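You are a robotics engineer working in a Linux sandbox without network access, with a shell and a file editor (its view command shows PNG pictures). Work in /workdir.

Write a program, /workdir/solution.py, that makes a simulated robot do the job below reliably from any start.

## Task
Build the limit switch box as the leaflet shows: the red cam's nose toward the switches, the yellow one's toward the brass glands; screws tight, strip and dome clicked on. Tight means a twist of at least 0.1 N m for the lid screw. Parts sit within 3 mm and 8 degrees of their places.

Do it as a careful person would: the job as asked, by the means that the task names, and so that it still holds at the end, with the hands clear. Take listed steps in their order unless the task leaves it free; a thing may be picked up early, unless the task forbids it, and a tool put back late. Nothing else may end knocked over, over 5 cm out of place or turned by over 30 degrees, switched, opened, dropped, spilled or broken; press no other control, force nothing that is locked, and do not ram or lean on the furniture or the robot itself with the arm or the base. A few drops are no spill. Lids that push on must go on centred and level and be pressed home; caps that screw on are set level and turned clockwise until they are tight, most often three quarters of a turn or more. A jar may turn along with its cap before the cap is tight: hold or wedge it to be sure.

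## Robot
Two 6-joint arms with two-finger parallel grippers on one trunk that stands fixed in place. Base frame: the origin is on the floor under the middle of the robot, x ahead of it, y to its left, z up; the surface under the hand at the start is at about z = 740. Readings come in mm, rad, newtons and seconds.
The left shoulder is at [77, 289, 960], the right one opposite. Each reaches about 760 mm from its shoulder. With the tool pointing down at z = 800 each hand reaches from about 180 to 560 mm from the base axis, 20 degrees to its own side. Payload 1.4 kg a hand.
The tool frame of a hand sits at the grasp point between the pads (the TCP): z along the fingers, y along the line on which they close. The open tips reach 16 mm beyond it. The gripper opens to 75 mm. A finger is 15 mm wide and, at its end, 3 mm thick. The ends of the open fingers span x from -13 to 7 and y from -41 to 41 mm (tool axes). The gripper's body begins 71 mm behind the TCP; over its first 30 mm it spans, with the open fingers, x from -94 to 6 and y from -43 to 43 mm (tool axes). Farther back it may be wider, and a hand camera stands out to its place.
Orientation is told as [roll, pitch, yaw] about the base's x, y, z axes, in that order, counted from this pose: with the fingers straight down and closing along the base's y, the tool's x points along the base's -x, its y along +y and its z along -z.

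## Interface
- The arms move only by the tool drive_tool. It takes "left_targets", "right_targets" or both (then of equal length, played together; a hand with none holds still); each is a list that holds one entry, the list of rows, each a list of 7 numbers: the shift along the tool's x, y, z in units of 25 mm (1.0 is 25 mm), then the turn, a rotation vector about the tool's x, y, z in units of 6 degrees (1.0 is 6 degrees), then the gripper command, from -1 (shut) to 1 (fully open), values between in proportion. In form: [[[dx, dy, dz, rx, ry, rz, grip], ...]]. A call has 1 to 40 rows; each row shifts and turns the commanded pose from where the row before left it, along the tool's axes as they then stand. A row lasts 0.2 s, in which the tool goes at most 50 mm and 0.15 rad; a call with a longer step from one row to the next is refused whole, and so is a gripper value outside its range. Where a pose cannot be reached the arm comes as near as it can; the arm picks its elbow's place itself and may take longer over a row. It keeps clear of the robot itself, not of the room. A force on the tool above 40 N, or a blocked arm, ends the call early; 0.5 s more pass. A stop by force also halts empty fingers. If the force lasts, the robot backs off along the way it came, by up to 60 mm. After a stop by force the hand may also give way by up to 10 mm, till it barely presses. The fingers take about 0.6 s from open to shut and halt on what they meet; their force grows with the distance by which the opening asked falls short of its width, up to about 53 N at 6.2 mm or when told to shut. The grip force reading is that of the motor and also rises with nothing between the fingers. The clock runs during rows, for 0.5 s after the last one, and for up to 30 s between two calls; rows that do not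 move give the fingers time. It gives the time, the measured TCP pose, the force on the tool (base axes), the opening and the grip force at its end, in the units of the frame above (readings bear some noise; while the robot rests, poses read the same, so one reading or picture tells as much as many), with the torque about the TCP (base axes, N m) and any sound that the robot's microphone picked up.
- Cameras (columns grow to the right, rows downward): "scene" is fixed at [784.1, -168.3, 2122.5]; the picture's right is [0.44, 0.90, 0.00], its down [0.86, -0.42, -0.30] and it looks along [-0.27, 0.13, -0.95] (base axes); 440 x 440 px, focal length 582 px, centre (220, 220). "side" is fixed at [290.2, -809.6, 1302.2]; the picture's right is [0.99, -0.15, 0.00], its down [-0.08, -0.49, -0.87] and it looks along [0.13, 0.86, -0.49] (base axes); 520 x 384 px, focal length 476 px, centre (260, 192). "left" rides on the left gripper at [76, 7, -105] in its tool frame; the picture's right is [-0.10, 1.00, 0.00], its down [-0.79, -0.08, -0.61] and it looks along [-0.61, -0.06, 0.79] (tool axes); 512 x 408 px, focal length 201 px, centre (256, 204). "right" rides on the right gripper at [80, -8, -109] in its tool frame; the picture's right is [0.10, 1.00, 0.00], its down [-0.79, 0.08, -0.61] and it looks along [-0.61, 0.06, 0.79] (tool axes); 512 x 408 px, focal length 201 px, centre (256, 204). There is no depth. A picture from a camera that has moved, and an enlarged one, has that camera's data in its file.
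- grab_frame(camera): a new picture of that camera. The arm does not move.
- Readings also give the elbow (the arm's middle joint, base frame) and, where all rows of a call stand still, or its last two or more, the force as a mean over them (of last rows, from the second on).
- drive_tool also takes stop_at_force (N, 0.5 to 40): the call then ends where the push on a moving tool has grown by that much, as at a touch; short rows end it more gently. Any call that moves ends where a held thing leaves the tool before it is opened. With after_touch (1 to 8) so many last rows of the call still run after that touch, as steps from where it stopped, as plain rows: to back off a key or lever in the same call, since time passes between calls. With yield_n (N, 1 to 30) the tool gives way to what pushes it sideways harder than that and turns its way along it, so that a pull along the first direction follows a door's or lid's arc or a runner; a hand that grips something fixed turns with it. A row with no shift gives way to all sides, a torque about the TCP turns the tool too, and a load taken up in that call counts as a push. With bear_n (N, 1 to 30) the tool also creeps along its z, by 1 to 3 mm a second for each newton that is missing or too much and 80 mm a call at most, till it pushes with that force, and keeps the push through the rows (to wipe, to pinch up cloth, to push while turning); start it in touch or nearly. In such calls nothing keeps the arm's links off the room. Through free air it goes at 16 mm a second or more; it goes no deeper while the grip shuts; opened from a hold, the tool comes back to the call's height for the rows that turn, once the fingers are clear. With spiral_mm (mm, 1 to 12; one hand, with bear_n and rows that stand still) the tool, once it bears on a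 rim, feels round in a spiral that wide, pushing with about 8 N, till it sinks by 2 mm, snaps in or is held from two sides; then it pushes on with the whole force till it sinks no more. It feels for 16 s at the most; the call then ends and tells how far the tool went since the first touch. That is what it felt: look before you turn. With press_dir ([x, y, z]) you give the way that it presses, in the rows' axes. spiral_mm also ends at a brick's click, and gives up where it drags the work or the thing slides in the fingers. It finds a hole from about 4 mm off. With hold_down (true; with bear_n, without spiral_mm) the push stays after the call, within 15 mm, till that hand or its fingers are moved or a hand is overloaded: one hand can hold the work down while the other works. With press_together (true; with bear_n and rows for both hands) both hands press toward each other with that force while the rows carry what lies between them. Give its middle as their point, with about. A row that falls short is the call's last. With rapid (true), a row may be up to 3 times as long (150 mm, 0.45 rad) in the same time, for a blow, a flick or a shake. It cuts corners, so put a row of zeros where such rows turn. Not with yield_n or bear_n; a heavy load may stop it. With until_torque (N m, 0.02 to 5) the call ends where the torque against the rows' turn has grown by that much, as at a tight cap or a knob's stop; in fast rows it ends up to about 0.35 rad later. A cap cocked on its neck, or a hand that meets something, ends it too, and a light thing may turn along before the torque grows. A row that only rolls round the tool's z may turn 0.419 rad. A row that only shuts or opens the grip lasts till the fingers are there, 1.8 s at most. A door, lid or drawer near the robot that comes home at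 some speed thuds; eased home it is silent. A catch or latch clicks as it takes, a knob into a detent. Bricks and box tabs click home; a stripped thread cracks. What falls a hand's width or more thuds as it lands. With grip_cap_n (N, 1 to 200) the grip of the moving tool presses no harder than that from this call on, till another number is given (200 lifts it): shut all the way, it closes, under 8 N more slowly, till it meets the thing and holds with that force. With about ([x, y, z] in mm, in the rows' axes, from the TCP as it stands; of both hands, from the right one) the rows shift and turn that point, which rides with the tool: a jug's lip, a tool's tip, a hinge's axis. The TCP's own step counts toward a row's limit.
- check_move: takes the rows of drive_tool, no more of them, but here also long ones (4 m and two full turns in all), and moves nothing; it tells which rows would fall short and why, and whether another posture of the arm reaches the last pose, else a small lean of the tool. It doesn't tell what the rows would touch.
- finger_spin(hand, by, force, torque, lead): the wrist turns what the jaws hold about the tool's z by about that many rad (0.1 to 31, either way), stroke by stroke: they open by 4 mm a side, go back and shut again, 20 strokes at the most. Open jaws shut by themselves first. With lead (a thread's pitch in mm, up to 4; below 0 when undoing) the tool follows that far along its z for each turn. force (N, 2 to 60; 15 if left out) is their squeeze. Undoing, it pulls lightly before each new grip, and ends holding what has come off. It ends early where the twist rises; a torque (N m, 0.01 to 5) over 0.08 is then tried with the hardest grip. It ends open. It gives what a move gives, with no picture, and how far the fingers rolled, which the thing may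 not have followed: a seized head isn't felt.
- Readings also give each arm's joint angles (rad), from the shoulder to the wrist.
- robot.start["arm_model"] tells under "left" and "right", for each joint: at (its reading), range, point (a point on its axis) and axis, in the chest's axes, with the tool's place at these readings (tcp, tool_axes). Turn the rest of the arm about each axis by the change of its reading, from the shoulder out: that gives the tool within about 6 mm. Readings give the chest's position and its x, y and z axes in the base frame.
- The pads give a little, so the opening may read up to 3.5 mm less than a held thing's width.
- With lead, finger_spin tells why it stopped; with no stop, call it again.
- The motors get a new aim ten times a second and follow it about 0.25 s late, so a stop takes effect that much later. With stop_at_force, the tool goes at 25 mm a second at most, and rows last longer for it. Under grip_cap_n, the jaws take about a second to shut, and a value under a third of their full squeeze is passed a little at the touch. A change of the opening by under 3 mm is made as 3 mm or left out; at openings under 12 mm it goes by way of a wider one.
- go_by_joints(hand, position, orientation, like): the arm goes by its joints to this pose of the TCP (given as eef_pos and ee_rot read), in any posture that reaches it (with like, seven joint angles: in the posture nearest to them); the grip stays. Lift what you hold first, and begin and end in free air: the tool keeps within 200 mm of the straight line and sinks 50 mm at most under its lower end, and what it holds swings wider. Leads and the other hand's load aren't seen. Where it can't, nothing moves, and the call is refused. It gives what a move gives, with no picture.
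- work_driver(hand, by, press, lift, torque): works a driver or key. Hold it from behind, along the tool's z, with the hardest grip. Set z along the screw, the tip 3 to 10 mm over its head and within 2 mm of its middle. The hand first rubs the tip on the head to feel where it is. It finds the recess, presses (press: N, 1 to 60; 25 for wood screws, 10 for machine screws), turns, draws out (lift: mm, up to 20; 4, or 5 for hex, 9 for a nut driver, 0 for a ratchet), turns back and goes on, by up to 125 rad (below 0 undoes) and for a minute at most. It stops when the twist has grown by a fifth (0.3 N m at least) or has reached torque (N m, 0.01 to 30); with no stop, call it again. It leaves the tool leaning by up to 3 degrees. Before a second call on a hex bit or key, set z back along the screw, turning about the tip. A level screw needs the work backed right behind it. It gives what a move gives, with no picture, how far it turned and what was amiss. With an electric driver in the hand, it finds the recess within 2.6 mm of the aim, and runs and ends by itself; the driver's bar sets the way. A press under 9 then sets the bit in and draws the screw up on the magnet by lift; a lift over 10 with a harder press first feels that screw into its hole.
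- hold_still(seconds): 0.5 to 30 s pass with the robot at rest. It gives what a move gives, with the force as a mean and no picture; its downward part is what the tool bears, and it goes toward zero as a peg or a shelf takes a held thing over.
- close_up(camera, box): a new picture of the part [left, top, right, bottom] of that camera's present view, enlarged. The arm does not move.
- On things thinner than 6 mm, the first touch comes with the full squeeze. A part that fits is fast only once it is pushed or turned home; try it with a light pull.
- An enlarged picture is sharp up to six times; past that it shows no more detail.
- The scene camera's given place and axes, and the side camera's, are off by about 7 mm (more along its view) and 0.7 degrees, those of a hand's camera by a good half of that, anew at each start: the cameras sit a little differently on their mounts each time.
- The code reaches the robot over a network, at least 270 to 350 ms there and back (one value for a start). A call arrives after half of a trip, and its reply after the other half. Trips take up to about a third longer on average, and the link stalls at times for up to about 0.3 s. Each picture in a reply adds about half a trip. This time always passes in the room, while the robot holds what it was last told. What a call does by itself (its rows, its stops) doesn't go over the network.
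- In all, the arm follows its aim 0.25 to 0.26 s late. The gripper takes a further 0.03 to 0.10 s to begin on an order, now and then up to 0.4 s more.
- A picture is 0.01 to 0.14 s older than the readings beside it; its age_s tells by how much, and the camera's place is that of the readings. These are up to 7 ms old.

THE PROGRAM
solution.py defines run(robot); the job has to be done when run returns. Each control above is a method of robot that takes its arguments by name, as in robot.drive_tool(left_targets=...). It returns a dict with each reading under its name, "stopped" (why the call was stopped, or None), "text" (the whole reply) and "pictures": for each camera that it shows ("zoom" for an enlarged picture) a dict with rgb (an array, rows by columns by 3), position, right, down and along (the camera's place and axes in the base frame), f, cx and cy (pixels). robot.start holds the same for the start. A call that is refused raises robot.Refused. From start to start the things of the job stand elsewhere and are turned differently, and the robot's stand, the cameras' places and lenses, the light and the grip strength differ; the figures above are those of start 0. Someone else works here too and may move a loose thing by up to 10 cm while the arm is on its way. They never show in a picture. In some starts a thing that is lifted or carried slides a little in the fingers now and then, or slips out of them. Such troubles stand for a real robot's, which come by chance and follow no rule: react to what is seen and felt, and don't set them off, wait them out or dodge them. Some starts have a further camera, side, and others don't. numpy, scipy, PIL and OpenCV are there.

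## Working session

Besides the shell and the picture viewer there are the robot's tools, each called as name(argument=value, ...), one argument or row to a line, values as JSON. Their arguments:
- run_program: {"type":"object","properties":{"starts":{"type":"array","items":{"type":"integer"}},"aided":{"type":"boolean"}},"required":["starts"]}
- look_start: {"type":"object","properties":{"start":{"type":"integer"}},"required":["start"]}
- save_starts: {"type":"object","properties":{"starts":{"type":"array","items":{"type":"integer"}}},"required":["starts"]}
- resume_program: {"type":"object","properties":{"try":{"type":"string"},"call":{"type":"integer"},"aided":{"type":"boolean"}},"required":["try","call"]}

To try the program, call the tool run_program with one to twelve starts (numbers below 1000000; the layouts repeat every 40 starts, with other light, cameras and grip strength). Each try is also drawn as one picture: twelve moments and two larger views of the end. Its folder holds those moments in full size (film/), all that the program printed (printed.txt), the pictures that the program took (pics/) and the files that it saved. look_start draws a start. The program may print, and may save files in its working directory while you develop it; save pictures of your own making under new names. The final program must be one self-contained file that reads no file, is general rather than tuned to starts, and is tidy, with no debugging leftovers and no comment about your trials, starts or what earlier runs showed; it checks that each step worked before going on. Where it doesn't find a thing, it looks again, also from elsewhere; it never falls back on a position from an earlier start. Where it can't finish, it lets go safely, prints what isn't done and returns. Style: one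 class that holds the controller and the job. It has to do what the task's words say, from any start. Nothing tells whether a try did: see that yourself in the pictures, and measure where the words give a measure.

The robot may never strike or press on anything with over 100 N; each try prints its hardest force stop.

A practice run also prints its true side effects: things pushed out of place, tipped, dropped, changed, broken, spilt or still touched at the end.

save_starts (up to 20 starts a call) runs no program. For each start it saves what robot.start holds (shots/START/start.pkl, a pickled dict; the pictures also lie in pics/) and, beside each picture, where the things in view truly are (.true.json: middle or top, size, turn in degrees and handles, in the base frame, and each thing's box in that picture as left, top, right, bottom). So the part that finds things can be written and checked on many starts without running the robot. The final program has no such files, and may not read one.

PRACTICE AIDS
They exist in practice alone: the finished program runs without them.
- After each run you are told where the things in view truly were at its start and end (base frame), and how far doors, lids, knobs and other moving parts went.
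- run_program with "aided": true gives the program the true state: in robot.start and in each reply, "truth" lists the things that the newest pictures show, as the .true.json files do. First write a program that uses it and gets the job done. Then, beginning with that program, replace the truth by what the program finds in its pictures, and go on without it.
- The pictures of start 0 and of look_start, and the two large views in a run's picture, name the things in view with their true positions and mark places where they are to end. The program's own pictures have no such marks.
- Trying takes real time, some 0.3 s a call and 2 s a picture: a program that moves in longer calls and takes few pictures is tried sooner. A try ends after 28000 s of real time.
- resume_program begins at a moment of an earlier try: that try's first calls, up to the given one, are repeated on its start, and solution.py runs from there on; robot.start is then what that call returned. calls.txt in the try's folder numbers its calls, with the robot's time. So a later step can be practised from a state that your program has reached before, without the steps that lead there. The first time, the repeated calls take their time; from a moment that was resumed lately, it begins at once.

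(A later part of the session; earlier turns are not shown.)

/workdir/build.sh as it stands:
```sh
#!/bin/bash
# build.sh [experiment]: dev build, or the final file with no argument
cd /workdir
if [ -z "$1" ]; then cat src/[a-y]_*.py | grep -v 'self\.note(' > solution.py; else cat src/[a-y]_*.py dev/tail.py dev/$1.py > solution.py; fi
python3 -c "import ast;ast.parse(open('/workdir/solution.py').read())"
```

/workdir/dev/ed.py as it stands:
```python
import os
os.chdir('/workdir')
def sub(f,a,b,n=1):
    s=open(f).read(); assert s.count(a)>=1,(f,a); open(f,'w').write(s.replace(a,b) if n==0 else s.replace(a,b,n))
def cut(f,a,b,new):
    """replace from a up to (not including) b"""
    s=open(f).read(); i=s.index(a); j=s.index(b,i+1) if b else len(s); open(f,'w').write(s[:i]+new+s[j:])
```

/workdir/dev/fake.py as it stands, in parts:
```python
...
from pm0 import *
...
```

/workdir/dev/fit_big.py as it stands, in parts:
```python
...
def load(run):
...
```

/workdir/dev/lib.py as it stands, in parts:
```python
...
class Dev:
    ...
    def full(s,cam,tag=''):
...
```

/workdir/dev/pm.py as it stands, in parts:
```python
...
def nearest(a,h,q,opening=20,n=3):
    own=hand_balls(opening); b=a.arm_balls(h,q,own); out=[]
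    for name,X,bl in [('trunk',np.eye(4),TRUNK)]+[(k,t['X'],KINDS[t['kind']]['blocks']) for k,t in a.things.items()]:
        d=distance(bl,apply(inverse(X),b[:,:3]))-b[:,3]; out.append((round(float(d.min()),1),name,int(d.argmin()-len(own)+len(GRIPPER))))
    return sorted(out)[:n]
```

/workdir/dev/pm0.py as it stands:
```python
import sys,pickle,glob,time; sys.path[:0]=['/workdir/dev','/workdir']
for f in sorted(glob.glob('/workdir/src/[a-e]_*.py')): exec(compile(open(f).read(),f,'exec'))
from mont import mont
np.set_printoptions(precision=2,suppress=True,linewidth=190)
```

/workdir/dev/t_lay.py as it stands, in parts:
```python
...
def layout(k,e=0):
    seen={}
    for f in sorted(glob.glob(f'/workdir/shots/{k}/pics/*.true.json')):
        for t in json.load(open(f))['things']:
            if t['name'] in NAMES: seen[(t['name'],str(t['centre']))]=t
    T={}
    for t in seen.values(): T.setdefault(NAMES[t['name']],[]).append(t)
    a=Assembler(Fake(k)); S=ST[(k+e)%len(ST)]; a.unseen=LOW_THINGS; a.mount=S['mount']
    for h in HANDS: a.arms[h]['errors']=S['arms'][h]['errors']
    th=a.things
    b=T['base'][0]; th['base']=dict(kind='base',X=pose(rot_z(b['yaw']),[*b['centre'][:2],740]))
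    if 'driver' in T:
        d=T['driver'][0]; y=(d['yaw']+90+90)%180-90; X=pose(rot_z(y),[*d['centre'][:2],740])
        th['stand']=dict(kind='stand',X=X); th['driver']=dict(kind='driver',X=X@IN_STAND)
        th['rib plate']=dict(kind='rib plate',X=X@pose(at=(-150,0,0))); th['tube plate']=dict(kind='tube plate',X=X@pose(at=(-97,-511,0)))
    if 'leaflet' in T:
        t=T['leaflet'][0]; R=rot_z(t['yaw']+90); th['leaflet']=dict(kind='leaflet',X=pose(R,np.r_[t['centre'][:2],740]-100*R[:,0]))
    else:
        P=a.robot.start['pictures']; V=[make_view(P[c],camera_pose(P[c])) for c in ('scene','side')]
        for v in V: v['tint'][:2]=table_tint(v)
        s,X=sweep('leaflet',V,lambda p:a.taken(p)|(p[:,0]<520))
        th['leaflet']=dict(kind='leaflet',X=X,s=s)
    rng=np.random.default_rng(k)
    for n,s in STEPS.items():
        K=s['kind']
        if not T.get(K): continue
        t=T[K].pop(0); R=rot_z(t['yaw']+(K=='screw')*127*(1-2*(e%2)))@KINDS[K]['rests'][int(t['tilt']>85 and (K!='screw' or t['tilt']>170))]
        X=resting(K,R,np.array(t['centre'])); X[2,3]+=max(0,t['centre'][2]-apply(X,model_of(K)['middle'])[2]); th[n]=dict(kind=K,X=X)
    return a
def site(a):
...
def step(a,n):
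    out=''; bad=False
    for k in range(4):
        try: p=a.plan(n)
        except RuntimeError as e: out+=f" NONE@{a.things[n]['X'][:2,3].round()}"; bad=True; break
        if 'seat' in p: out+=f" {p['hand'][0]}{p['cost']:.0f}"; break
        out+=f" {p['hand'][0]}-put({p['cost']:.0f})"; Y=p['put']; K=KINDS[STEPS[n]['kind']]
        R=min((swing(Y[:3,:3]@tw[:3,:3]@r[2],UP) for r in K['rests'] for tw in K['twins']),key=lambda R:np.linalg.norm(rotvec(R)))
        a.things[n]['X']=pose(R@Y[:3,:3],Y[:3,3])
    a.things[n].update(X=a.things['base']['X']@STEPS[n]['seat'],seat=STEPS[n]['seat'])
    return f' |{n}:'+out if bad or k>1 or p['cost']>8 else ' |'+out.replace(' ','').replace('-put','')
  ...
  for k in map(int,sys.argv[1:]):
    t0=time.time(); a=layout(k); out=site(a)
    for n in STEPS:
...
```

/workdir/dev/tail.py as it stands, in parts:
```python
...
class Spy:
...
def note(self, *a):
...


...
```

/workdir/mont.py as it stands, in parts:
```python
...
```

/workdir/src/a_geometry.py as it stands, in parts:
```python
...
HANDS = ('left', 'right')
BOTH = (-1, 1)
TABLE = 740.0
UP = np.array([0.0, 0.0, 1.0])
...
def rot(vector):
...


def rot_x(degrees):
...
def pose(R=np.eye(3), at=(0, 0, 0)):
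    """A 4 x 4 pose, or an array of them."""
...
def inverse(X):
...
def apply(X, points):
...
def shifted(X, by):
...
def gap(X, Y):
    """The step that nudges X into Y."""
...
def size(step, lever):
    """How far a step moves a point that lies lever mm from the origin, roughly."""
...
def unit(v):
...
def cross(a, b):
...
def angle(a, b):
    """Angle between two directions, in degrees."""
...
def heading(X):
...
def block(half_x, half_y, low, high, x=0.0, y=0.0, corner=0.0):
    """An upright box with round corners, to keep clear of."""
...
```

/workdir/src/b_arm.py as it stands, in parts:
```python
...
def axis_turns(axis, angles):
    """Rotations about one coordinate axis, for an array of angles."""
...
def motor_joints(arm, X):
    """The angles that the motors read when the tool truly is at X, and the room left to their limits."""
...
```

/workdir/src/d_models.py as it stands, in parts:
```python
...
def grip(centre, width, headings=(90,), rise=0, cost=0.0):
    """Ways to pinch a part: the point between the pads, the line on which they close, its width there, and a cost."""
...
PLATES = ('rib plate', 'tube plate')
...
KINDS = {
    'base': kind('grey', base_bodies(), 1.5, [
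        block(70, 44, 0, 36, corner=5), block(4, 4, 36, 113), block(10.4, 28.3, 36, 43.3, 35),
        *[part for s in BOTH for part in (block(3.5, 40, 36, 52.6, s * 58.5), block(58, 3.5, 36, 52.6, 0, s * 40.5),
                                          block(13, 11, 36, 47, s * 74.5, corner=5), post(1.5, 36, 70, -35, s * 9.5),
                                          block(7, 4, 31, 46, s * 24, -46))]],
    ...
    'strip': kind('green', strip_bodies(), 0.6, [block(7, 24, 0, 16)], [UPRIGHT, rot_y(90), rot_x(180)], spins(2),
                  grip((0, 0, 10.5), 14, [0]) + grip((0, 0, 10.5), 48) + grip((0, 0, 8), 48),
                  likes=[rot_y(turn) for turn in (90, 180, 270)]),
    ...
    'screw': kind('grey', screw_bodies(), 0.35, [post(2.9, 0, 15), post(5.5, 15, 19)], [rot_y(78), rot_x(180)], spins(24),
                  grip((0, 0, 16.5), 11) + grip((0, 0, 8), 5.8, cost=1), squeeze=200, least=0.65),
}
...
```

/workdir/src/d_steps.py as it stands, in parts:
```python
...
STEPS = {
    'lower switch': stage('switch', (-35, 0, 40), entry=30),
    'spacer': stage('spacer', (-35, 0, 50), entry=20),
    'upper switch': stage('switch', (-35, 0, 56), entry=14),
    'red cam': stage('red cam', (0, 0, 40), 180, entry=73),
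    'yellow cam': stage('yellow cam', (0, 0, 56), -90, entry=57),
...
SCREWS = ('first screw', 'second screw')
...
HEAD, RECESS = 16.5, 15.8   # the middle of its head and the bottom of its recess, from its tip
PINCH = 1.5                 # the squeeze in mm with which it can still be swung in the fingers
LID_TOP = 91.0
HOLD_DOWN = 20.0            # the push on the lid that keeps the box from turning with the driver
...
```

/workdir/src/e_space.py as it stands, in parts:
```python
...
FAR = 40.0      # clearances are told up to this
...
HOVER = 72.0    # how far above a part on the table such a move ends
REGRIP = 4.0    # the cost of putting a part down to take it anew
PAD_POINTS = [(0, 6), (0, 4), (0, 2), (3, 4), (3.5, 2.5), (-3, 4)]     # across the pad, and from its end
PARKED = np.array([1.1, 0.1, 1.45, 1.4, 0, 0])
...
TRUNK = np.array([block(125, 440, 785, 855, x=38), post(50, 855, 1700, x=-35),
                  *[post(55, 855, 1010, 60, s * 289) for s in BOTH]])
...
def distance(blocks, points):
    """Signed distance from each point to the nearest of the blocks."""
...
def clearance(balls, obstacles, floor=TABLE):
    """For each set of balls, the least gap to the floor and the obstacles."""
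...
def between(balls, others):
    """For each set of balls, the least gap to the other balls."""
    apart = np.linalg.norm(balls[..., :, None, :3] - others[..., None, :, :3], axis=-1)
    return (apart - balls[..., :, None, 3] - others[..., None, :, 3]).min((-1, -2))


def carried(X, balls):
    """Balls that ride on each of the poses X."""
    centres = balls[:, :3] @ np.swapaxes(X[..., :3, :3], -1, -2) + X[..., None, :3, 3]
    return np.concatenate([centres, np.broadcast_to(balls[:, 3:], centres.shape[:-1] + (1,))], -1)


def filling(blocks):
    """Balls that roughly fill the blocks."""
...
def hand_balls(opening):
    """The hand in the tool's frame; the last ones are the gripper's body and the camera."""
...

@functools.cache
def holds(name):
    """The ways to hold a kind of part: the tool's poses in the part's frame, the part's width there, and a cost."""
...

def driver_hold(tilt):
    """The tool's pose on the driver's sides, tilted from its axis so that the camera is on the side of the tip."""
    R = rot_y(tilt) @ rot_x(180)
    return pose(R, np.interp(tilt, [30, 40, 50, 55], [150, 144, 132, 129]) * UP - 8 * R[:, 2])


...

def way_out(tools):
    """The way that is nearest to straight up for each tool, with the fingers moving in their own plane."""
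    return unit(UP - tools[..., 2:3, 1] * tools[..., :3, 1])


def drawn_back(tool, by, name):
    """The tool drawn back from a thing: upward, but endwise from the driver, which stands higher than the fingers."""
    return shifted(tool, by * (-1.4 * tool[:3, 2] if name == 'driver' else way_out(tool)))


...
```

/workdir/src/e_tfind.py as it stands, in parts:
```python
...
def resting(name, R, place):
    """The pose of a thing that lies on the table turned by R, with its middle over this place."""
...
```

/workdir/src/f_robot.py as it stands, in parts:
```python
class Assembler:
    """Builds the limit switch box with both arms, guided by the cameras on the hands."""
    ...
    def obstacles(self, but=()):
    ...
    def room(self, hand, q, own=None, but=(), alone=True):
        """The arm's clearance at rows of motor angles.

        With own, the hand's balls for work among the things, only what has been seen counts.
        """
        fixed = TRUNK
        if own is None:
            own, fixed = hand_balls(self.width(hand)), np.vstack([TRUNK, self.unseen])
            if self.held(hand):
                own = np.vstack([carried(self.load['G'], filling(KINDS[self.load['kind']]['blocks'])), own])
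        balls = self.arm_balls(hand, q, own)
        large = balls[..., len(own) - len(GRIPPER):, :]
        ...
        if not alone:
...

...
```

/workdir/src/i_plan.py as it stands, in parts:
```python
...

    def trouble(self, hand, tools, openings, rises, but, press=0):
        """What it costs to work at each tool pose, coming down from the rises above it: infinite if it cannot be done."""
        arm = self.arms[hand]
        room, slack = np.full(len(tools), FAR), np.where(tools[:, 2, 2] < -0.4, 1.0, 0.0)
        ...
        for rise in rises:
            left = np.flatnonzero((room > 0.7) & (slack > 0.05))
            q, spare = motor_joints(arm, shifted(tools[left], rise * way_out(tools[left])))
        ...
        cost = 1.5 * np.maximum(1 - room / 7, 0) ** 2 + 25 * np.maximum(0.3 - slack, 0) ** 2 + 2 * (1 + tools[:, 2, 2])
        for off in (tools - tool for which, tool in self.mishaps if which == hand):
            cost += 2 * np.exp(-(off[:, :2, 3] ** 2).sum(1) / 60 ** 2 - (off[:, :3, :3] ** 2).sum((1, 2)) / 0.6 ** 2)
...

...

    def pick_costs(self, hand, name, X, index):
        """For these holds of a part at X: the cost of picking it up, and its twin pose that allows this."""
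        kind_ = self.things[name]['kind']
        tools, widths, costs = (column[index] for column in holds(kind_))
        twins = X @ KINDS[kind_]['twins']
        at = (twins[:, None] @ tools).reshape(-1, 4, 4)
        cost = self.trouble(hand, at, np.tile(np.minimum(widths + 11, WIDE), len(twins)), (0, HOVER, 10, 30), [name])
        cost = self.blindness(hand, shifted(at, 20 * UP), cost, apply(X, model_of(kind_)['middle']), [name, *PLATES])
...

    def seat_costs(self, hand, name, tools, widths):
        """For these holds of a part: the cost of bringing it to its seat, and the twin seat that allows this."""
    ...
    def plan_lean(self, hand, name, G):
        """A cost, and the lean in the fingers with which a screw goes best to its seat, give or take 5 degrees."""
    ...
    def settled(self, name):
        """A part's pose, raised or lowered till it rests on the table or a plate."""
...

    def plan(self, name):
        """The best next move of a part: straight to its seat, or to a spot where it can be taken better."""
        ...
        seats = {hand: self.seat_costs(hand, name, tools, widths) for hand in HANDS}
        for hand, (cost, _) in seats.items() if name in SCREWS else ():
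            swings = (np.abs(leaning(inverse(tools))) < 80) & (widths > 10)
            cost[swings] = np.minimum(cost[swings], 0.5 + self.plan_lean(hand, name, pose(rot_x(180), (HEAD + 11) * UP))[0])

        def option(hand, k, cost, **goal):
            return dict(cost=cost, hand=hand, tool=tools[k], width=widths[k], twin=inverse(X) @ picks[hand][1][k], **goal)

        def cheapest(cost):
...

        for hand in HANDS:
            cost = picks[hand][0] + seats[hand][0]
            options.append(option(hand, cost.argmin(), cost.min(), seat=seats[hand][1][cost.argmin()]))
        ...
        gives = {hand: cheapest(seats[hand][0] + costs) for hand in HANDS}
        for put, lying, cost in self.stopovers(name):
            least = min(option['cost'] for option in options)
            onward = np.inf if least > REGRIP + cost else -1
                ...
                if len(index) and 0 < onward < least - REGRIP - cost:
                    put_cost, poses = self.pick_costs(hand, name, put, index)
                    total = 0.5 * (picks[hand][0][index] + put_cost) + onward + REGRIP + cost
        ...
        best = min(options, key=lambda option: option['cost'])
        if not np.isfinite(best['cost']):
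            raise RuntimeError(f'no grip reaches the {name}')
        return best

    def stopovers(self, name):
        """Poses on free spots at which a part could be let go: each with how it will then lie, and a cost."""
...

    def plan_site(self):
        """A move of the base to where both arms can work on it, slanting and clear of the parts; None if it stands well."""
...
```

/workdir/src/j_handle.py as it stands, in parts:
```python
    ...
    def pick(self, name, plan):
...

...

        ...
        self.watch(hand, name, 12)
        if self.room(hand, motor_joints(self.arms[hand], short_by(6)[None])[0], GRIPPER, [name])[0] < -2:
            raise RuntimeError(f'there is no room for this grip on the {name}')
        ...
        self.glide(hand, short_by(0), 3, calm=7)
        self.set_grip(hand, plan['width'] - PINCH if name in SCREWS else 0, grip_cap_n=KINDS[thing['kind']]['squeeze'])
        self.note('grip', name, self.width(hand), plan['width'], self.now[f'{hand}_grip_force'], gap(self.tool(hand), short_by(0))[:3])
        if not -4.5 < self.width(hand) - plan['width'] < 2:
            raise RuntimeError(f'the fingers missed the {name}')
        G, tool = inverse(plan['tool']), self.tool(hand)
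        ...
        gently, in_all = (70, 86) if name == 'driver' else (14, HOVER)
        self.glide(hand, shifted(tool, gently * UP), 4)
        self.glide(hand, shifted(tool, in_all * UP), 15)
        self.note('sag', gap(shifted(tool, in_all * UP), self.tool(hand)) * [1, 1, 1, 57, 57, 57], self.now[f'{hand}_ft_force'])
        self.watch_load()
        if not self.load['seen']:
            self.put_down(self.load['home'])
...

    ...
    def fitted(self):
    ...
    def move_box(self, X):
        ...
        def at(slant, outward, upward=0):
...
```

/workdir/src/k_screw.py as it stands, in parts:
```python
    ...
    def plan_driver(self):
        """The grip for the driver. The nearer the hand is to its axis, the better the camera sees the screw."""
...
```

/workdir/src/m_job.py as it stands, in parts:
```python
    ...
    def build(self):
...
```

```bash
cd /workdir; tail -n 2 /tmp/l1.txt; tail -n 3 /tmp/l2.txt; cat > dev/e_tmp.py <<'E'
from ed import *
f='src/e_space.py'
cut(f,"@functools.cache\ndef holds(","def driver_hold(",'''def straddles(name, tools, widths):
    """Which of the tool's poses in a part's frame leave the fingers clear of it, a little wider than these widths."""
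    fits = np.zeros(len(tools), bool)
    for width in set(widths):
        balls = carried(tools[widths == width], hand_balls(width + 3))
        fits[widths == width] = clearance(balls, [(np.eye(4), KINDS[name]['blocks'])], -np.inf) > 0.2
    return fits


@functools.cache
def holds(name, askew=False):
    """The ways to hold a kind of part: the tool's poses in the part's frame, the part's width there, and a cost.

    Askew holds are not square to its faces. They will do to fetch it out of a tight spot.
    """
    if askew:
        dice, count = np.random.default_rng(0), 40000 // len(KINDS[name]['twins'])
        index, skews = dice.integers(len(holds(name)[0]), size=count), dice.uniform(-0.45, 0.45, (3, count))
        skews *= dice.uniform(0.3, 1, count)
        tools, widths, costs = (column[index] for column in holds(name))
        turns = axis_turns(0, skews[0]) @ axis_turns(1, skews[1]) @ axis_turns(2, skews[2])
        tools, widths = tools @ pose(turns, 12 * UP) @ pose(at=-12 * UP), np.round(widths)
        costs = costs + 30 * (skews[0] ** 2 + skews[2] ** 2)
        for _ in range(4):
            widths += 3 * ~straddles(name, tools, widths)
    else:
        ways = []
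        for centre, line, width, cost in KINDS[name]['grips']:
            across = unit(cross(line, UP if abs(line[2]) < 0.9 else np.array([1.0, 0, 0])))
            for side, turn, (aside, depth) in itertools.product(BOTH, range(0, 360, 15), PAD_POINTS):
                along = rot(line * np.radians(turn)) @ across
                R = np.c_[cross(side * line, along), side * line, along]
                ways.append((pose(R, centre - R @ [aside, 0, 16 - depth]), width,
                             cost + 0.07 * (6 - depth) ** 2 + 0.02 * aside ** 2))
        tools, widths, costs = (np.array(column) for column in zip(*ways))
    fits = straddles(name, tools, widths)
    return tools[fits], widths[fits], costs[fits]


''')
cut(f,"def way_out(","def drawn_back(",'''def upward(tools):
    """Straight up from each tool, but slanting away from the robot's shelf where that is near."""
    return unit(UP + np.clip((230 - tools[..., :1, 3]) / 70, 0, 0.8) * [1, 0, 0])


def way_out(tools):
    """The way that is nearest to upward for each tool, with the fingers moving in their own plane."""
    up, line = upward(tools), tools[..., :3, 1]
    return unit(up - (up * line).sum(-1, keepdims=True) * line)


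''')
f='src/d_models.py'
sub(f,"grip((0, 0, 10.5), 14, [0]) + grip((0, 0, 10.5), 48) + grip((0, 0, 8), 48),",
"""[way for y in (0, 16, -16) for way in grip((0, y, 10.5), 14, [0], cost=abs(y) / 4)]
                  + grip((0, 0, 10.5), 48) + grip((0, 0, 8), 48) + grip((0, 0, 8), 16, [0], 90, 1),""")
sub(f,"grip((0, 0, 16.5), 11) + grip((0, 0, 8), 5.8, cost=1), squeeze=200, least=0.65),",
"grip((0, 0, 16.5), 11) + grip((0, 0, 8), 5.8, cost=1) + grip((0, 0, 9.5), 19, [0], 90, 2),\n                  squeeze=200, least=0.65),")
f='src/i_plan.py'
sub(f,"def pick_costs(self, hand, name, X, index):","def pick_costs(self, hand, name, X, index, askew=False):")
sub(f,"for column in holds(kind_))","for column in holds(kind_, askew))")
sub(f,"& (widths > 10)","& (widths == 11)")
cut(f,"    def plan(self, name):","        for hand, (cost, _) in seats",'''    def plan(self, name, askew=False):
        """The best next move of a part: straight to its seat, or to a spot where it can be taken better."""
        X, options = self.settled(name), [dict(cost=np.inf)]
        tools, widths, costs = holds(STEPS[name]['kind'])
        picks = {hand: self.pick_costs(hand, name, X, slice(None), askew) for hand in HANDS}
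        seats = {hand: self.seat_costs(hand, name, tools, widths) for hand in HANDS}
''')
sub(f,"""            return dict(cost=cost, hand=hand, tool=tools[k], width=widths[k], twin=inverse(X) @ picks[hand][1][k], **goal)
""","""            tool, width, _ = (column[k] for column in holds(STEPS[name]['kind'], askew))
            return dict(cost=cost, hand=hand, tool=tool, width=width, twin=inverse(X) @ picks[hand][1][k], askew=askew, **goal)
""")
sub(f,"""        for hand in HANDS:
            cost = picks[hand][0] + seats""","""        for hand in () if askew else HANDS:
            cost = picks[hand][0] + seats""")
sub(f,"in self.stopovers(name):\n            least","in self.stopovers(name) if any(map(len, takes.values())) else ():\n            least")
sub(f,"self.pick_costs(hand, name, put, index)","self.pick_costs(hand, name, put, index, askew)")
sub(f,"""        if not np.isfinite(best['cost']):
            raise RuntimeError(f'no grip reaches the {name}')
        return best
""","""        if np.isinf(best['cost']) and askew:
            raise RuntimeError(f'no grip reaches the {name}')
        return best if np.isfinite(best['cost']) else self.plan(name, True)
""")
cut(f,"    def plan_site(self):",None,'''    def site_trouble(self, site):
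        """How much harder than usual the near parts are to take, and the screws to put in, with the box standing there."""
        known, self.things = self.things, {name: dict(thing) for name, thing in self.things.items()}
        self.move_box(site)
        near = [name for name in STEPS if name not in self.fitted() and size(gap(site, self.things[name]['X']), 0) < 180]
        costs = [min(self.pick_costs(hand, name, self.settled(name), slice(1, None, 3))[0].min() for hand in HANDS) for name in near]
        self.things['lid'].update(X=site @ STEPS['lid']['seat'])
        costs += [min(self.plan_lean(hand, name, UPENDED)[0] for hand in HANDS) for name in SCREWS]
        self.things = known
        return np.clip(np.array(costs) - 3, 0, [4] * len(near) + [12, 12]).sum()

    def plan_site(self):
        """A move of the base to where both arms can work on it, slanting and clear of the parts; None if it stands well."""
        X = self.things['base']['X']
        x, y, turn = np.array([(*X[:2, 3], heading(X)), *itertools.product(
            range(290, 481, 10), range(-170, 211, 10), (10, 25, 40, 55, 190, 205, 220, 235))]).T
        sites = pose(axis_turns(2, np.radians(turn)), np.c_[x, y, np.full(len(x), TABLE)])
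        foot = np.array([(a, b, 4, 0) for a in range(-70, 71, 20) for b in (-42, 0, 42)], float)
        level = clearance(carried(sites, foot), self.obstacles(self.fitted()), 0) > 8
        room = clearance(carried(sites, filling(np.array([block(88, 50, 0, 32)]))), self.obstacles([*self.fitted(), *PLATES]), 0)
        costs = ((x - 370) / 70) ** 2 + ((y - 50) / 130) ** 2 + (((turn + 62) % 180 - 90) / 22) ** 2 + 3 * (1 - room / FAR) ** 2
        cost_at = functools.cache(lambda k: costs[k] + self.site_trouble(sites[k]))
        worth = cost_at(0) - 1.5 + 10 * (angle(X[:3, 2], UP) > 2.5)
        better = np.flatnonzero(level & (room > 10) & (costs < worth))
        better, best = better[np.argsort(costs[better])], dict(cost=np.inf)
        tools, widths, _ = holds('base')
        for hand in HANDS if len(better) else ():
            picks = self.pick_costs(hand, 'base', X, slice(None))[0]
            index = np.flatnonzero(picks < picks.min() + 4)
            for k in better[np.unique((len(better) * np.linspace(0, 0.999, 60) ** 2).astype(int))] if len(index) else ():
                move = 0.3 * (picks[index] + self.pick_costs(hand, 'base', sites[k], index)[0])
                if costs[k] + move.min() < best['cost'] - 0.3 and cost_at(k) < min(worth, best['cost'] - move.min()):
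                    best = dict(cost=cost_at(k) + move.min(), hand=hand, tool=tools[index[move.argmin()]], width=widths[0],
                                twin=np.eye(4), put=sites[k])
        self.note('SITE', cost_at(0), best['cost'], X[:2, 3], heading(X), best.get('put', X)[:2, 3], heading(best.get('put', X)))
        return best if 'put' in best else None
''')
sub(f,"pose(rot_x(180), (HEAD + 11) * UP))[0])","UPENDED)[0])")
sub('src/d_steps.py',"LID_TOP =","UPENDED = pose(rot_x(180), (HEAD + 11) * UP)    # its pose in the fingers once it points along them\nLID_TOP =")
f='src/j_handle.py'
sub(f,"plan['width'] - PINCH if name in SCREWS else 0","plan['width'] - PINCH if name in SCREWS and 'seat' in plan else 0")
sub(f,"""        if not -4.5 < self.width(hand) - plan['width'] < 2:
""","""        if not (3 if plan.get('askew') else plan['width'] - 4.5) < self.width(hand) < plan['width'] + 3:
""")
sub(f,"shifted(tool, gently * UP), 4)","shifted(tool, gently * upward(tool)), 4)")
sub(f,"shifted(tool, in_all * UP), 15)","shifted(tool, in_all * upward(tool)), 15)")
sub(f,"if not self.load['seen']:","if not (self.load['seen'] or plan.get('askew')):")
sub('dev/t_lay.py',"""-put({p['cost']:.0f})";""","""-put({p['cost']:.0f}{'ASK' if p['askew'] else ''})";""")
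E
cd dev && python3 e_tmp.py; export OMP_NUM_THREADS=1 OPENBLAS_NUM_THREADS=1; (/usr/bin/time -f %MkB python3 t_lay.py 1 3 6 8 10 12 > /tmp/l1.txt 2>&1 &  python3 t_lay.py 15 20 24 26 35 > /tmp/l2.txt 2>&1; wait); cat /tmp/l1.txt /tmp/l2.txt
```

```text
18  [370,-70,-155] |l2 |l2 |l1 |l1 |yellow cam: NONE@[535. 301.] |l(5)r1 [370,-70,-155] |r0 |l(9)l3 |l(9)l3 DRV l2.2 |r0 |r0 53s
19  [340,10,-155] |l1 |spacer: NONE@[211. 139.] |l1 |l0 |l1 |l1 [340,10,-155] |r0 |r(9)l4 |second screw: NONE@[ 332. -108.] DRV l1.8 |l1 |l2 63s
37  [350,30,-155] |l1 |l(9)l2 |l1 |l1 |l2 |strip: NONE@[438. 176.] [350,30,-155] |r0 |r4 |l(8)l3 DRV l1.8 |r0 |r0 48s
38  [350,-40,25] |l1 |l4 |l1 |l2 |r(6)r1 |l1 [350,-40,25] |r2 |l3 DRV l4.4 |r0 |r0 39s
39  [300,-40,-155] |l1 |l2 |l1 |r1 |l(6)l1 |l2 [300,-40,-155] |r0 |first screw: r11 DRV l3.1 |r2 |r0 46s
bash: line 428: /usr/bin/time: No such file or directory
15  [320,180,40] |l1 |l(9)l2 |l1 |l0 |l1 |strip: l-put(52) l-put(50) l-put(50) l-put(10) [320,180,40] |l0 |l3 |second screw: r-put(50) l-put(13) l3 DRV l2.4 |l0 |r2 111s
20  [460,-50,-125] |l(7)r2 |r3 |r4 |l4 |l(6)r1 |l(8ASK)r1 [440,-20,-140] |r1 |l3 |r(8)l3 DRV l2.7 |r1 |r0 85s
24  [380,20,25] |l1 |r2 |l1 |red cam: NONE@[177. 302.] |l1 |l(11ASK)l1 [380,20,25] |r0 |r(10)l3 |r4 DRV l1.5 |r0 |r0 46s
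26  [370,-120,25] |l(6)r1 |r2 |l(6)r1 |r0 |r1 |l(5)r1 [370,-120,25] |r1 |r4 |r4 DRV l2.7 |r0 |r1 33s
35  [420,40,25] |l(7ASK)l1 |l2 |l1 |l3 |l1 |l1 [420,40,25] |r2 |r(8)l3 |l4 DRV l1.7 |r1 |l0 47s
```

```bash
cd /workdir/dev; export OMP_NUM_THREADS=1 OPENBLAS_NUM_THREADS=1; sed -i 's/t0=time.time(); a=layout(k);/t0=time.time(); a=layout(k%40,k\/\/40);/' t_lay.py; echo "    import resource; print(resource.getrusage(0).ru_maxrss//1000,'MB',end=' ')" >> t_lay.py; (timeout 560 python3 t_lay.py 1 3 6 8 10 12 41 > /tmp/l1.txt 2>&1 & timeout 560 python3 t_lay.py 18 19 37 46 52 39 27 > /tmp/l2.txt 2>&1; wait); cat /tmp/l1.txt /tmp/l2.txt
```

```text
1  [430,60,-155] |l1 |r3 |l1 |l0 |l3 |l2 [430,60,-155] |r4 |r3 |l4 DRV l1.9 |r2 |r1 37s
500 MB 3  [380,-60,25] |l1 |l(10ASK)r2 |l1 |r1 |l2 |l1 [380,-60,25] |r0 |r6 |r3 DRV l1.8 |r0 |r0 42s
522 MB 6  [390,-30,-155] |l2 |l3 |l2 |l1 |r1 |r(5)r1 [390,-30,-155] |r1 |l3 |r(9)l3 DRV l2.2 |r0 |r0 42s
539 MB Traceback (most recent call last):
  File "/workdir/dev/t_lay.py", line 56, in <module>
    t0=time.time(); a=layout(k%40,k//40); out=site(a)
                                              ~~~~^^^
  File "/workdir/dev/t_lay.py", line 39, in site
    p=a.plan_site()
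  File "cls", line 644, in plan_site
  File "cls", line 643, in <lambda>
  File "cls", line 626, in site_trouble
KeyError: 'second screw'
18  [430,50,-155] |l2 |l3 |l2 |l0 |yellow cam: NONE@[535. 301.] |l3 [430,50,-155] |r1 |r3 |l(10ASK)l3 DRV l2.2 |r1 |l0 46s
695 MB 19  [370,20,25] |l1 |spacer: NONE@[211. 139.] |l1 |l1 |l1 |l1 [370,20,25] |r1 |l4 |r3 DRV l1.6 |l1 |r2 40s
695 MB 37  [370,0,-155] |l1 |l(9)l2 |l1 |l1 |l2 |l(10)r1 [370,0,-155] |r0 |r3 |l4 DRV l2.2 |r0 |r0 45s
695 MB 46  [370,-80,-155] |l2 |l4 |l2 |r1 |r1 |l(5)r1 [370,-80,-155] |r1 |r5 |r6 DRV l2.3 |r0 |r0 54s
695 MB 52  [400,-100,55] |l5 |l(10ASK)r2 |l3 |r0 |r1 |r1 [370,20,25] |r0 |l4 |l4 DRV l1.8 |r0 |r0 107s
695 MB Traceback (most recent call last):
  File "/workdir/dev/t_lay.py", line 56, in <module>
    t0=time.time(); a=layout(k%40,k//40); out=site(a)
                                              ~~~~^^^
  File "/workdir/dev/t_lay.py", line 39, in site
    p=a.plan_site()
  File "cls", line 644, in plan_site
  File "cls", line 643, in <lambda>
  File "cls", line 626, in site_trouble
KeyError: 'second screw'
```

```bash
cd /workdir; cat > dev/e_tmp.py <<'E'
from ed import *
sub('src/f_robot.py',"""        fixed = TRUNK
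        if own is None:""","""        if len(q) > BATCH:
            return np.concatenate([self.room(hand, half, own, but, alone) for half in np.array_split(q, 2)])
        fixed = TRUNK
        if own is None:""")
f='src/e_space.py'
sub(f,"PAD_POINTS =","BATCH = 600     # the most poses that are checked at once\nPAD_POINTS =")
sub(f,"""        balls = carried(tools[widths == width], hand_balls(width + 3))
        fits[widths == width] = clearance(balls, [(np.eye(4), KINDS[name]['blocks'])], -np.inf) > 0.2
""","""        for these in np.array_split(np.flatnonzero(widths == width), (widths == width).sum() // BATCH + 1):
            balls = carried(tools[these], hand_balls(width + 3))
            fits[these] = clearance(balls, [(np.eye(4), KINDS[name]['blocks'])], -np.inf) > 0.2
""")
sub('dev/t_lay.py',"        if not T.get(K): continue\n","        if not T.get(K): th[n]=dict(kind=K,X=resting(K,KINDS[K]['rests'][0],np.array([300,-520+40*(n<'g'),740]))); continue\n")
E
cd dev && python3 e_tmp.py; export OMP_NUM_THREADS=1 OPENBLAS_NUM_THREADS=1; python3 - <<'E'
from t_lay import *
from scipy.spatial.transform import Rotation as Rot
for k,n in [(18,'yellow cam'),(19,'spacer'),(24,'red cam')]:
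    a=layout(k); site(a)
    for m in STEPS:
        if m==n: break
        a.things[m].update(X=a.things['base']['X']@STEPS[m]['seat'],seat=STEPS[m]['seat'])
    X=a.settled(n); K=STEPS[n]['kind']; c=apply(X,KINDS[K]['grips'][0][0])
    near=sorted((round(float(distance(KINDS[t['kind']]['blocks'],apply(inverse(t['X']),c)))),m) for m,t in a.things.items() if m!=n)[:3]
    print(k,n,c.round(),'head',round(heading(X)),near, apply(inverse(a.things['stand']['X']),c))
    tools,widths,costs=fake.holds(K,True); at=((X@KINDS[K]['twins'])[:,None]@tools).reshape(-1,4,4); W=np.tile(widths,len(KINDS[K]['twins']))
    ok=at[:,2,2]<-0.3; at,W=at[ok],W[ok]
    for h in HANDS:
      for extra in (11,5):
        q,s=motor_joints(a.arms[h],at); room=np.full(len(at),-99.)
        for w in set(W[s>0.03]): i=(W==w)&(s>0.03); room[i]=a.room(h,q[i],hand_balls(w+extra),[n])
        floor=(at[:,2,3]+16*at[:,2,2]-np.abs(at[:,2,1])*(W+extra+4)/2-6*np.abs(at[:,2,0]))>740.3; room[~floor]=-99
        j=room.argmax(); th=a.things.pop(n); print('  ',h,extra,round(room[j],1),W[j],at[j,:3,2],at[j,:3,1],round(s[j],2),nearest(a,h,q[j],W[j]+extra)); a.things[n]=th
E
```

```text
18 yellow cam [533. 302. 748.] head 153 [(13, 'stand'), (19, 'rib plate'), (41, 'strip')] [-48.24  34.61   8.5 ]Traceback (most recent call last):
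  File "<stdin>", line 18, in <module>
  File "/workdir/dev/pm.py", line 94, in nearest
    d=distance(bl,apply(inverse(X),b[:,:3]))-b[:,3]; out.append((round(float(d.min()),1),name,int(d.argmin()-len(own)+len(GRIPPER))))
                  ~~~~~^^^^^^^^^^^^^^^^^^^^
  File "/workdir/src/a_geometry.py", line 56, in apply
    return np.asarray(points, float) @ X[:3, :3].T + X[:3, 3]
           ~~~~~~~~~~~~~~~~~~~~~~~~~~^~~~~~~~~~~~~
ValueError: matmul: Input operand 1 has a mismatch in its core dimension 0, with gufunc signature (n?,k),(k,m?)->(n?,m?) (size 3 is different from 4)
```

```bash
cd /workdir/dev; sed -i 's/b=a.arm_balls(h,q,own); out/b=a.arm_balls(h,q,own)[0]; out/' pm.py; export OMP_NUM_THREADS=1 OPENBLAS_NUM_THREADS=1; cat > t_none.py <<'E'
from t_lay import *
for k,n in [(18,'yellow cam'),(19,'spacer'),(24,'red cam')]:
    a=layout(k); site(a)
    for m in STEPS:
        if m==n: break
        a.things[m].update(X=a.things['base']['X']@STEPS[m]['seat'],seat=STEPS[m]['seat'])
    X=a.settled(n); K=STEPS[n]['kind']; c=apply(X,KINDS[K]['grips'][0][0])
    near=sorted((round(float(distance(KINDS[t['kind']]['blocks'],apply(inverse(t['X']),c)))),m) for m,t in a.things.items() if m!=n)[:3]
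    print(k,n,c.round(),'head',round(heading(X)),near, apply(inverse(a.things['stand']['X']),c))
    tools,widths,costs=fake.holds(K,True); at=((X@KINDS[K]['twins'])[:,None]@tools).reshape(-1,4,4); W=np.tile(widths,len(KINDS[K]['twins']))
    ok=at[:,2,2]<-0.3; at,W=at[ok],W[ok]
    for h in HANDS:
      for extra in (11,5):
        q,s=motor_joints(a.arms[h],at); room=np.full(len(at),-99.)
        for w in set(W[s>0.03]): i=(W==w)&(s>0.03); room[i]=a.room(h,q[i],hand_balls(w+extra),[n])
        floor=(at[:,2,3]+16*at[:,2,2]-np.abs(at[:,2,1])*(W+extra+4)/2-6*np.abs(at[:,2,0]))>740.3; room[~floor]=-99
        j=room.argmax(); th=a.things.pop(n); print('  ',h,extra,round(room[j],1),W[j],at[j,:3,2],at[j,:3,1],round(s[j],2),nearest(a,h,q[j],W[j]+extra)); a.things[n]=th
E
python3 t_none.py; cd ..; python3 - <<'E'
import cv2,json,numpy as np
ims=[]
for k,n in [(18,'yellow cam'),(19,'switch spacer'),(24,'red cam')]:
    for c in ('scene','side'):
        im=cv2.imread(f'shots/{k}/pics/000_{c}.png'); t=[t for t in json.load(open(f'shots/{k}/pics/000_{c}.true.json'))['things'] if t['name']==n]
        if t:
            b=[v for kk,v in t[0].items() if 'box' in kk][0]; x,y=int(b[0]+b[2])//2,int(b[1]+b[3])//2
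            im=cv2.copyMakeBorder(im,40,40,40,40,0)[y:y+80,x:x+80]; ims.append(cv2.resize(im,None,fx=3,fy=3,interpolation=cv2.INTER_CUBIC))
cv2.imwrite('/tmp/a.png',np.hstack(ims))
E
```

```text
18 yellow cam [533. 302. 748.] head 153 [(13, 'stand'), (19, 'rib plate'), (41, 'strip')] [-48.24  34.61   8.5 ]
   left 11 -3.1 26 [ 0.73  0.03 -0.68] [0.15 0.97 0.21] 0.79 [(-3.1, 'stand', -39), (1.0, 'rib plate', 15), (1.9, 'driver', -20)]
   left 5 -2.6 26 [ 0.73  0.03 -0.68] [0.15 0.97 0.21] 0.79 [(-2.6, 'stand', -39), (-0.4, 'driver', -20), (1.0, 'rib plate', 15)]
   right 11 -99.0 26 [-0.84 -0.06 -0.54] [ 0.17  0.92 -0.36] -4.52 [(-41.0, 'upper switch', 28), (-37.6, 'red cam', 28), (-37.0, 'base', 27)]
   right 5 -99.0 26 [-0.84 -0.06 -0.54] [ 0.17  0.92 -0.36] -4.52 [(-41.0, 'upper switch', 28), (-37.6, 'red cam', 28), (-37.0, 'base', 27)]
19 spacer [211. 139. 744.] head 21 [(67, 'rib plate'), (128, 'yellow cam'), (134, 'base')] [-282.16 -148.44    4.2 ]
   left 11 0.6 12 [-0.08  0.2  -0.98] [ 0.96  0.28 -0.02] 0.82 [(11.7, 'trunk', 9), (28.0, 'base', 2), (51.5, 'rib plate', -67)]
   left 5 0.6 12 [-0.08  0.2  -0.98] [ 0.96  0.28 -0.02] 0.82 [(11.7, 'trunk', 9), (28.0, 'base', 2), (54.1, 'rib plate', -67)]
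   right 11 0.4 12 [-0.16  0.68 -0.71] [-0.97 -0.22  0.  ] 0.74 [(7.4, 'trunk', 5), (12.0, 'base', 15), (49.7, 'lower switch', 15)]
   right 5 0.8 12 [-0.18  0.66 -0.73] [-0.97 -0.26  0.01] 0.72 [(7.3, 'base', 15), (8.5, 'trunk', 5), (44.3, 'lower switch', 15)]
24 red cam [177. 300. 748.] head -86 [(47, 'rib plate'), (236, 'yellow cam'), (251, 'stand')] [-278.05  115.52    8.5 ]
   left 11 0.1 31 [-0.49 -0.04 -0.87] [-0.08  1.    0.  ] 0.73 [(0.1, 'rib plate', -20), (17.1, 'trunk', 15), (43.0, 'stand', 28)]
   left 5 0.1 31 [-0.49 -0.04 -0.87] [-0.08  1.    0.  ] 0.73 [(0.1, 'rib plate', -20), (17.1, 'trunk', 15), (43.0, 'stand', 28)]
   right 11 -16.8 29 [-0.39  0.48 -0.79] [0.67 0.73 0.12] 0.1 [(-10.0, 'rib plate', -20), (3.9, 'trunk', -22), (99.1, 'driver', 28)]
   right 5 -14.9 29 [-0.39  0.48 -0.79] [0.67 0.73 0.12] 0.1 [(-12.2, 'rib plate', -20), (5.7, 'trunk', -22), (99.1, 'driver', 28)]Traceback (most recent call last):
  File "<stdin>", line 7, in <module>
IndexError: list index out of range
```

View /tmp/a.png

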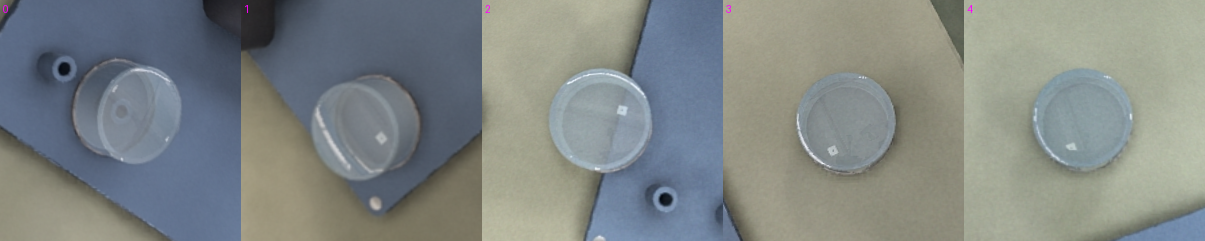

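```bash
cd /workdir; cat > dev/e_tmp.py <<'E'
from ed import *
f='src/i_plan.py'
sub(f,'''but, press=0):
        """What it costs to work at each tool pose, coming down from the rises above it: infinite if it cannot be done."""
''','''but, press=0, least=0.7):
        """What it costs to work at each tool pose, coming down from the rises above it and pressing by so many N.

        It is infinite where a joint's limit is near, or less than the least room is left.
        """
''')
sub(f,"(room > 0.7)","(room > least)",0)
sub(f,"        for off in (tools","        cost += 3 * np.maximum(0.7 - room, 0)\n        for off in (tools")
sub(f,"len(twins)), (0, HOVER, 10, 30), [name])","len(twins)), (0, HOVER, 10, 30), [name],\n                            least=0.7 - 4.5 * askew)")
sub('src/j_handle.py',"GRIPPER, [name])[0] < -2","GRIPPER, [name])[0] < -4")
E
cd dev && python3 e_tmp.py; export OMP_NUM_THREADS=1 OPENBLAS_NUM_THREADS=1; (timeout 560 python3 t_lay.py 18 8 10 12 41 > /tmp/l1.txt 2>&1 & timeout 560 python3 t_lay.py 19 24 39 27 > /tmp/l2.txt 2>&1; wait); cat /tmp/l1.txt /tmp/l2.txt
```

```text
18  [430,50,-155] |l2 |l3 |l2 |l0 |l(16ASK)l1 |l3 [430,50,-155] |r1 |r3 |l(10ASK)l3 DRV l1.8 |r1 |l0 50s
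535 MB 8  [360,-50,-155] |l1 |l2 |l1 |l1 |r(7)r1 |l(7ASK)l1 [360,-50,-155] |r0 |r(10)l5 |r5 DRV l2.4 |r0 |r0 48s
544 MB 10  [310,10,40] |l1 |r2 |l0 |r0 |r5 |l1 [310,10,40] |r1 |r6 |l(9)l4 DRV l3.7 |r0 |r0 40s
544 MB 12  [410,-90,-125] |l4 |l(10ASK)r2 |r2 |l3 |r1 |r1 [390,20,-155] |r0 |l(11ASK)l3 |l(8)l3 DRV l1.5 |r0 |l0 219s
544 MB 41  [430,60,-155] |l1 |l4 |l1 |l0 |l4 |l3 [430,60,-155] |r(6)r1 |l3 |l4 DRV l1.8 |r2 |r1 35s
544 MB 19  [370,20,25] |l1 |l(10ASK)r2 |l1 |l1 |l1 |l1 [370,20,25] |r1 |l4 |r3 DRV l1.4 |l1 |r2 47s
536 MB 24  [380,20,25] |l1 |r2 |l1 |l(12ASK)r0 |l1 |l(11ASK)l1 [380,20,25] |r0 |r(9)l3 |r4 DRV l1.8 |r0 |r0 56s
536 MB 39  [320,-40,40] |l1 |l2 |l1 |r1 |l3 |l1 [320,-40,40] |r0 |r5 |r(9)r4 DRV l3.4 |r2 |r0 44s
547 MB 27  [450,70,-155] |l(7)l1 |l3 |l2 |l0 |l2 |l2 [450,70,-155] |r5 |l5 |r(9)l4 |r4 |r2 25s
547 MB 
```

```bash
cd /workdir; cat > dev/e_tmp.py <<'E'
from ed import *
cut('src/e_space.py',"    apart = np.linalg.norm(balls[..., :, None, :3]","\n\ndef carried",'''    a, b = balls[..., :, None, :].astype(np.float32), others[..., None, :, :].astype(np.float32)
    apart = np.sqrt(sum((a[..., k] - b[..., k]) ** 2 for k in range(3)))
    return (apart - a[..., 3] - b[..., 3]).min((-1, -2))
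''')
E
cd dev && python3 e_tmp.py; export OMP_NUM_THREADS=1 OPENBLAS_NUM_THREADS=1; python3 - <<'E'
from t_lay import *
import resource,tracemalloc
print(resource.getrusage(0).ru_maxrss//1000)
a=layout(19); tracemalloc.start()
def m(w,t0): print(w,[x//10**6 for x in tracemalloc.get_traced_memory()],round(time.time()-t0),end='; '); tracemalloc.reset_peak()
t0=time.time(); site(a); m('site',t0)
for n in STEPS:
    t0=time.time()
    if n=='drum': a.plan_driver(); m('drv',t0)
    step(a,n); m(n,t0)
print(resource.getrusage(0).ru_maxrss//1000)
E
```

```text
159
site [3, 52] 10; lower switch [3, 35] 1; spacer [5, 68] 15; upper switch [5, 36] 1; red cam [7, 70] 4; yellow cam [9, 76] 4; strip [9, 51] 1; lid [9, 96] 2; first screw [10, 71] 4; second screw [10, 56] 2; drv [10, 72] 3; drum [10, 58] 6; dome [10, 63] 2; 273
```

```bash
cd /workdir; cat > dev/full.py <<'E'

TRIES = 5
_persist, _drive = Assembler.persist, Assembler.drive


def persist(self, action, *args):
    try:
        return _persist(self, action, *args)
    except (RuntimeError, LookupError) as e:
        self.note('FAILED', args, e)
        if action.__name__ not in ('fit', 'tighten'): raise
        _persist(self, self.recover)


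def drive(self, *a, **k):
    if self.robot.t > 2500: raise SystemError('time cap')
    return _drive(self, *a, **k)


Assembler.persist, Assembler.drive = persist, drive
_print = print
def print(*a, **k):
    if k or not a[0].startswith('Mishap'): _print(*a, **k)


def run(robot):
    a = Assembler(Spy(robot))
    try:
        a.build()
    except Exception:
        a.note(traceback.format_exc()); print('CRASHED')
E
./build.sh full
```

```text
(no output)
```

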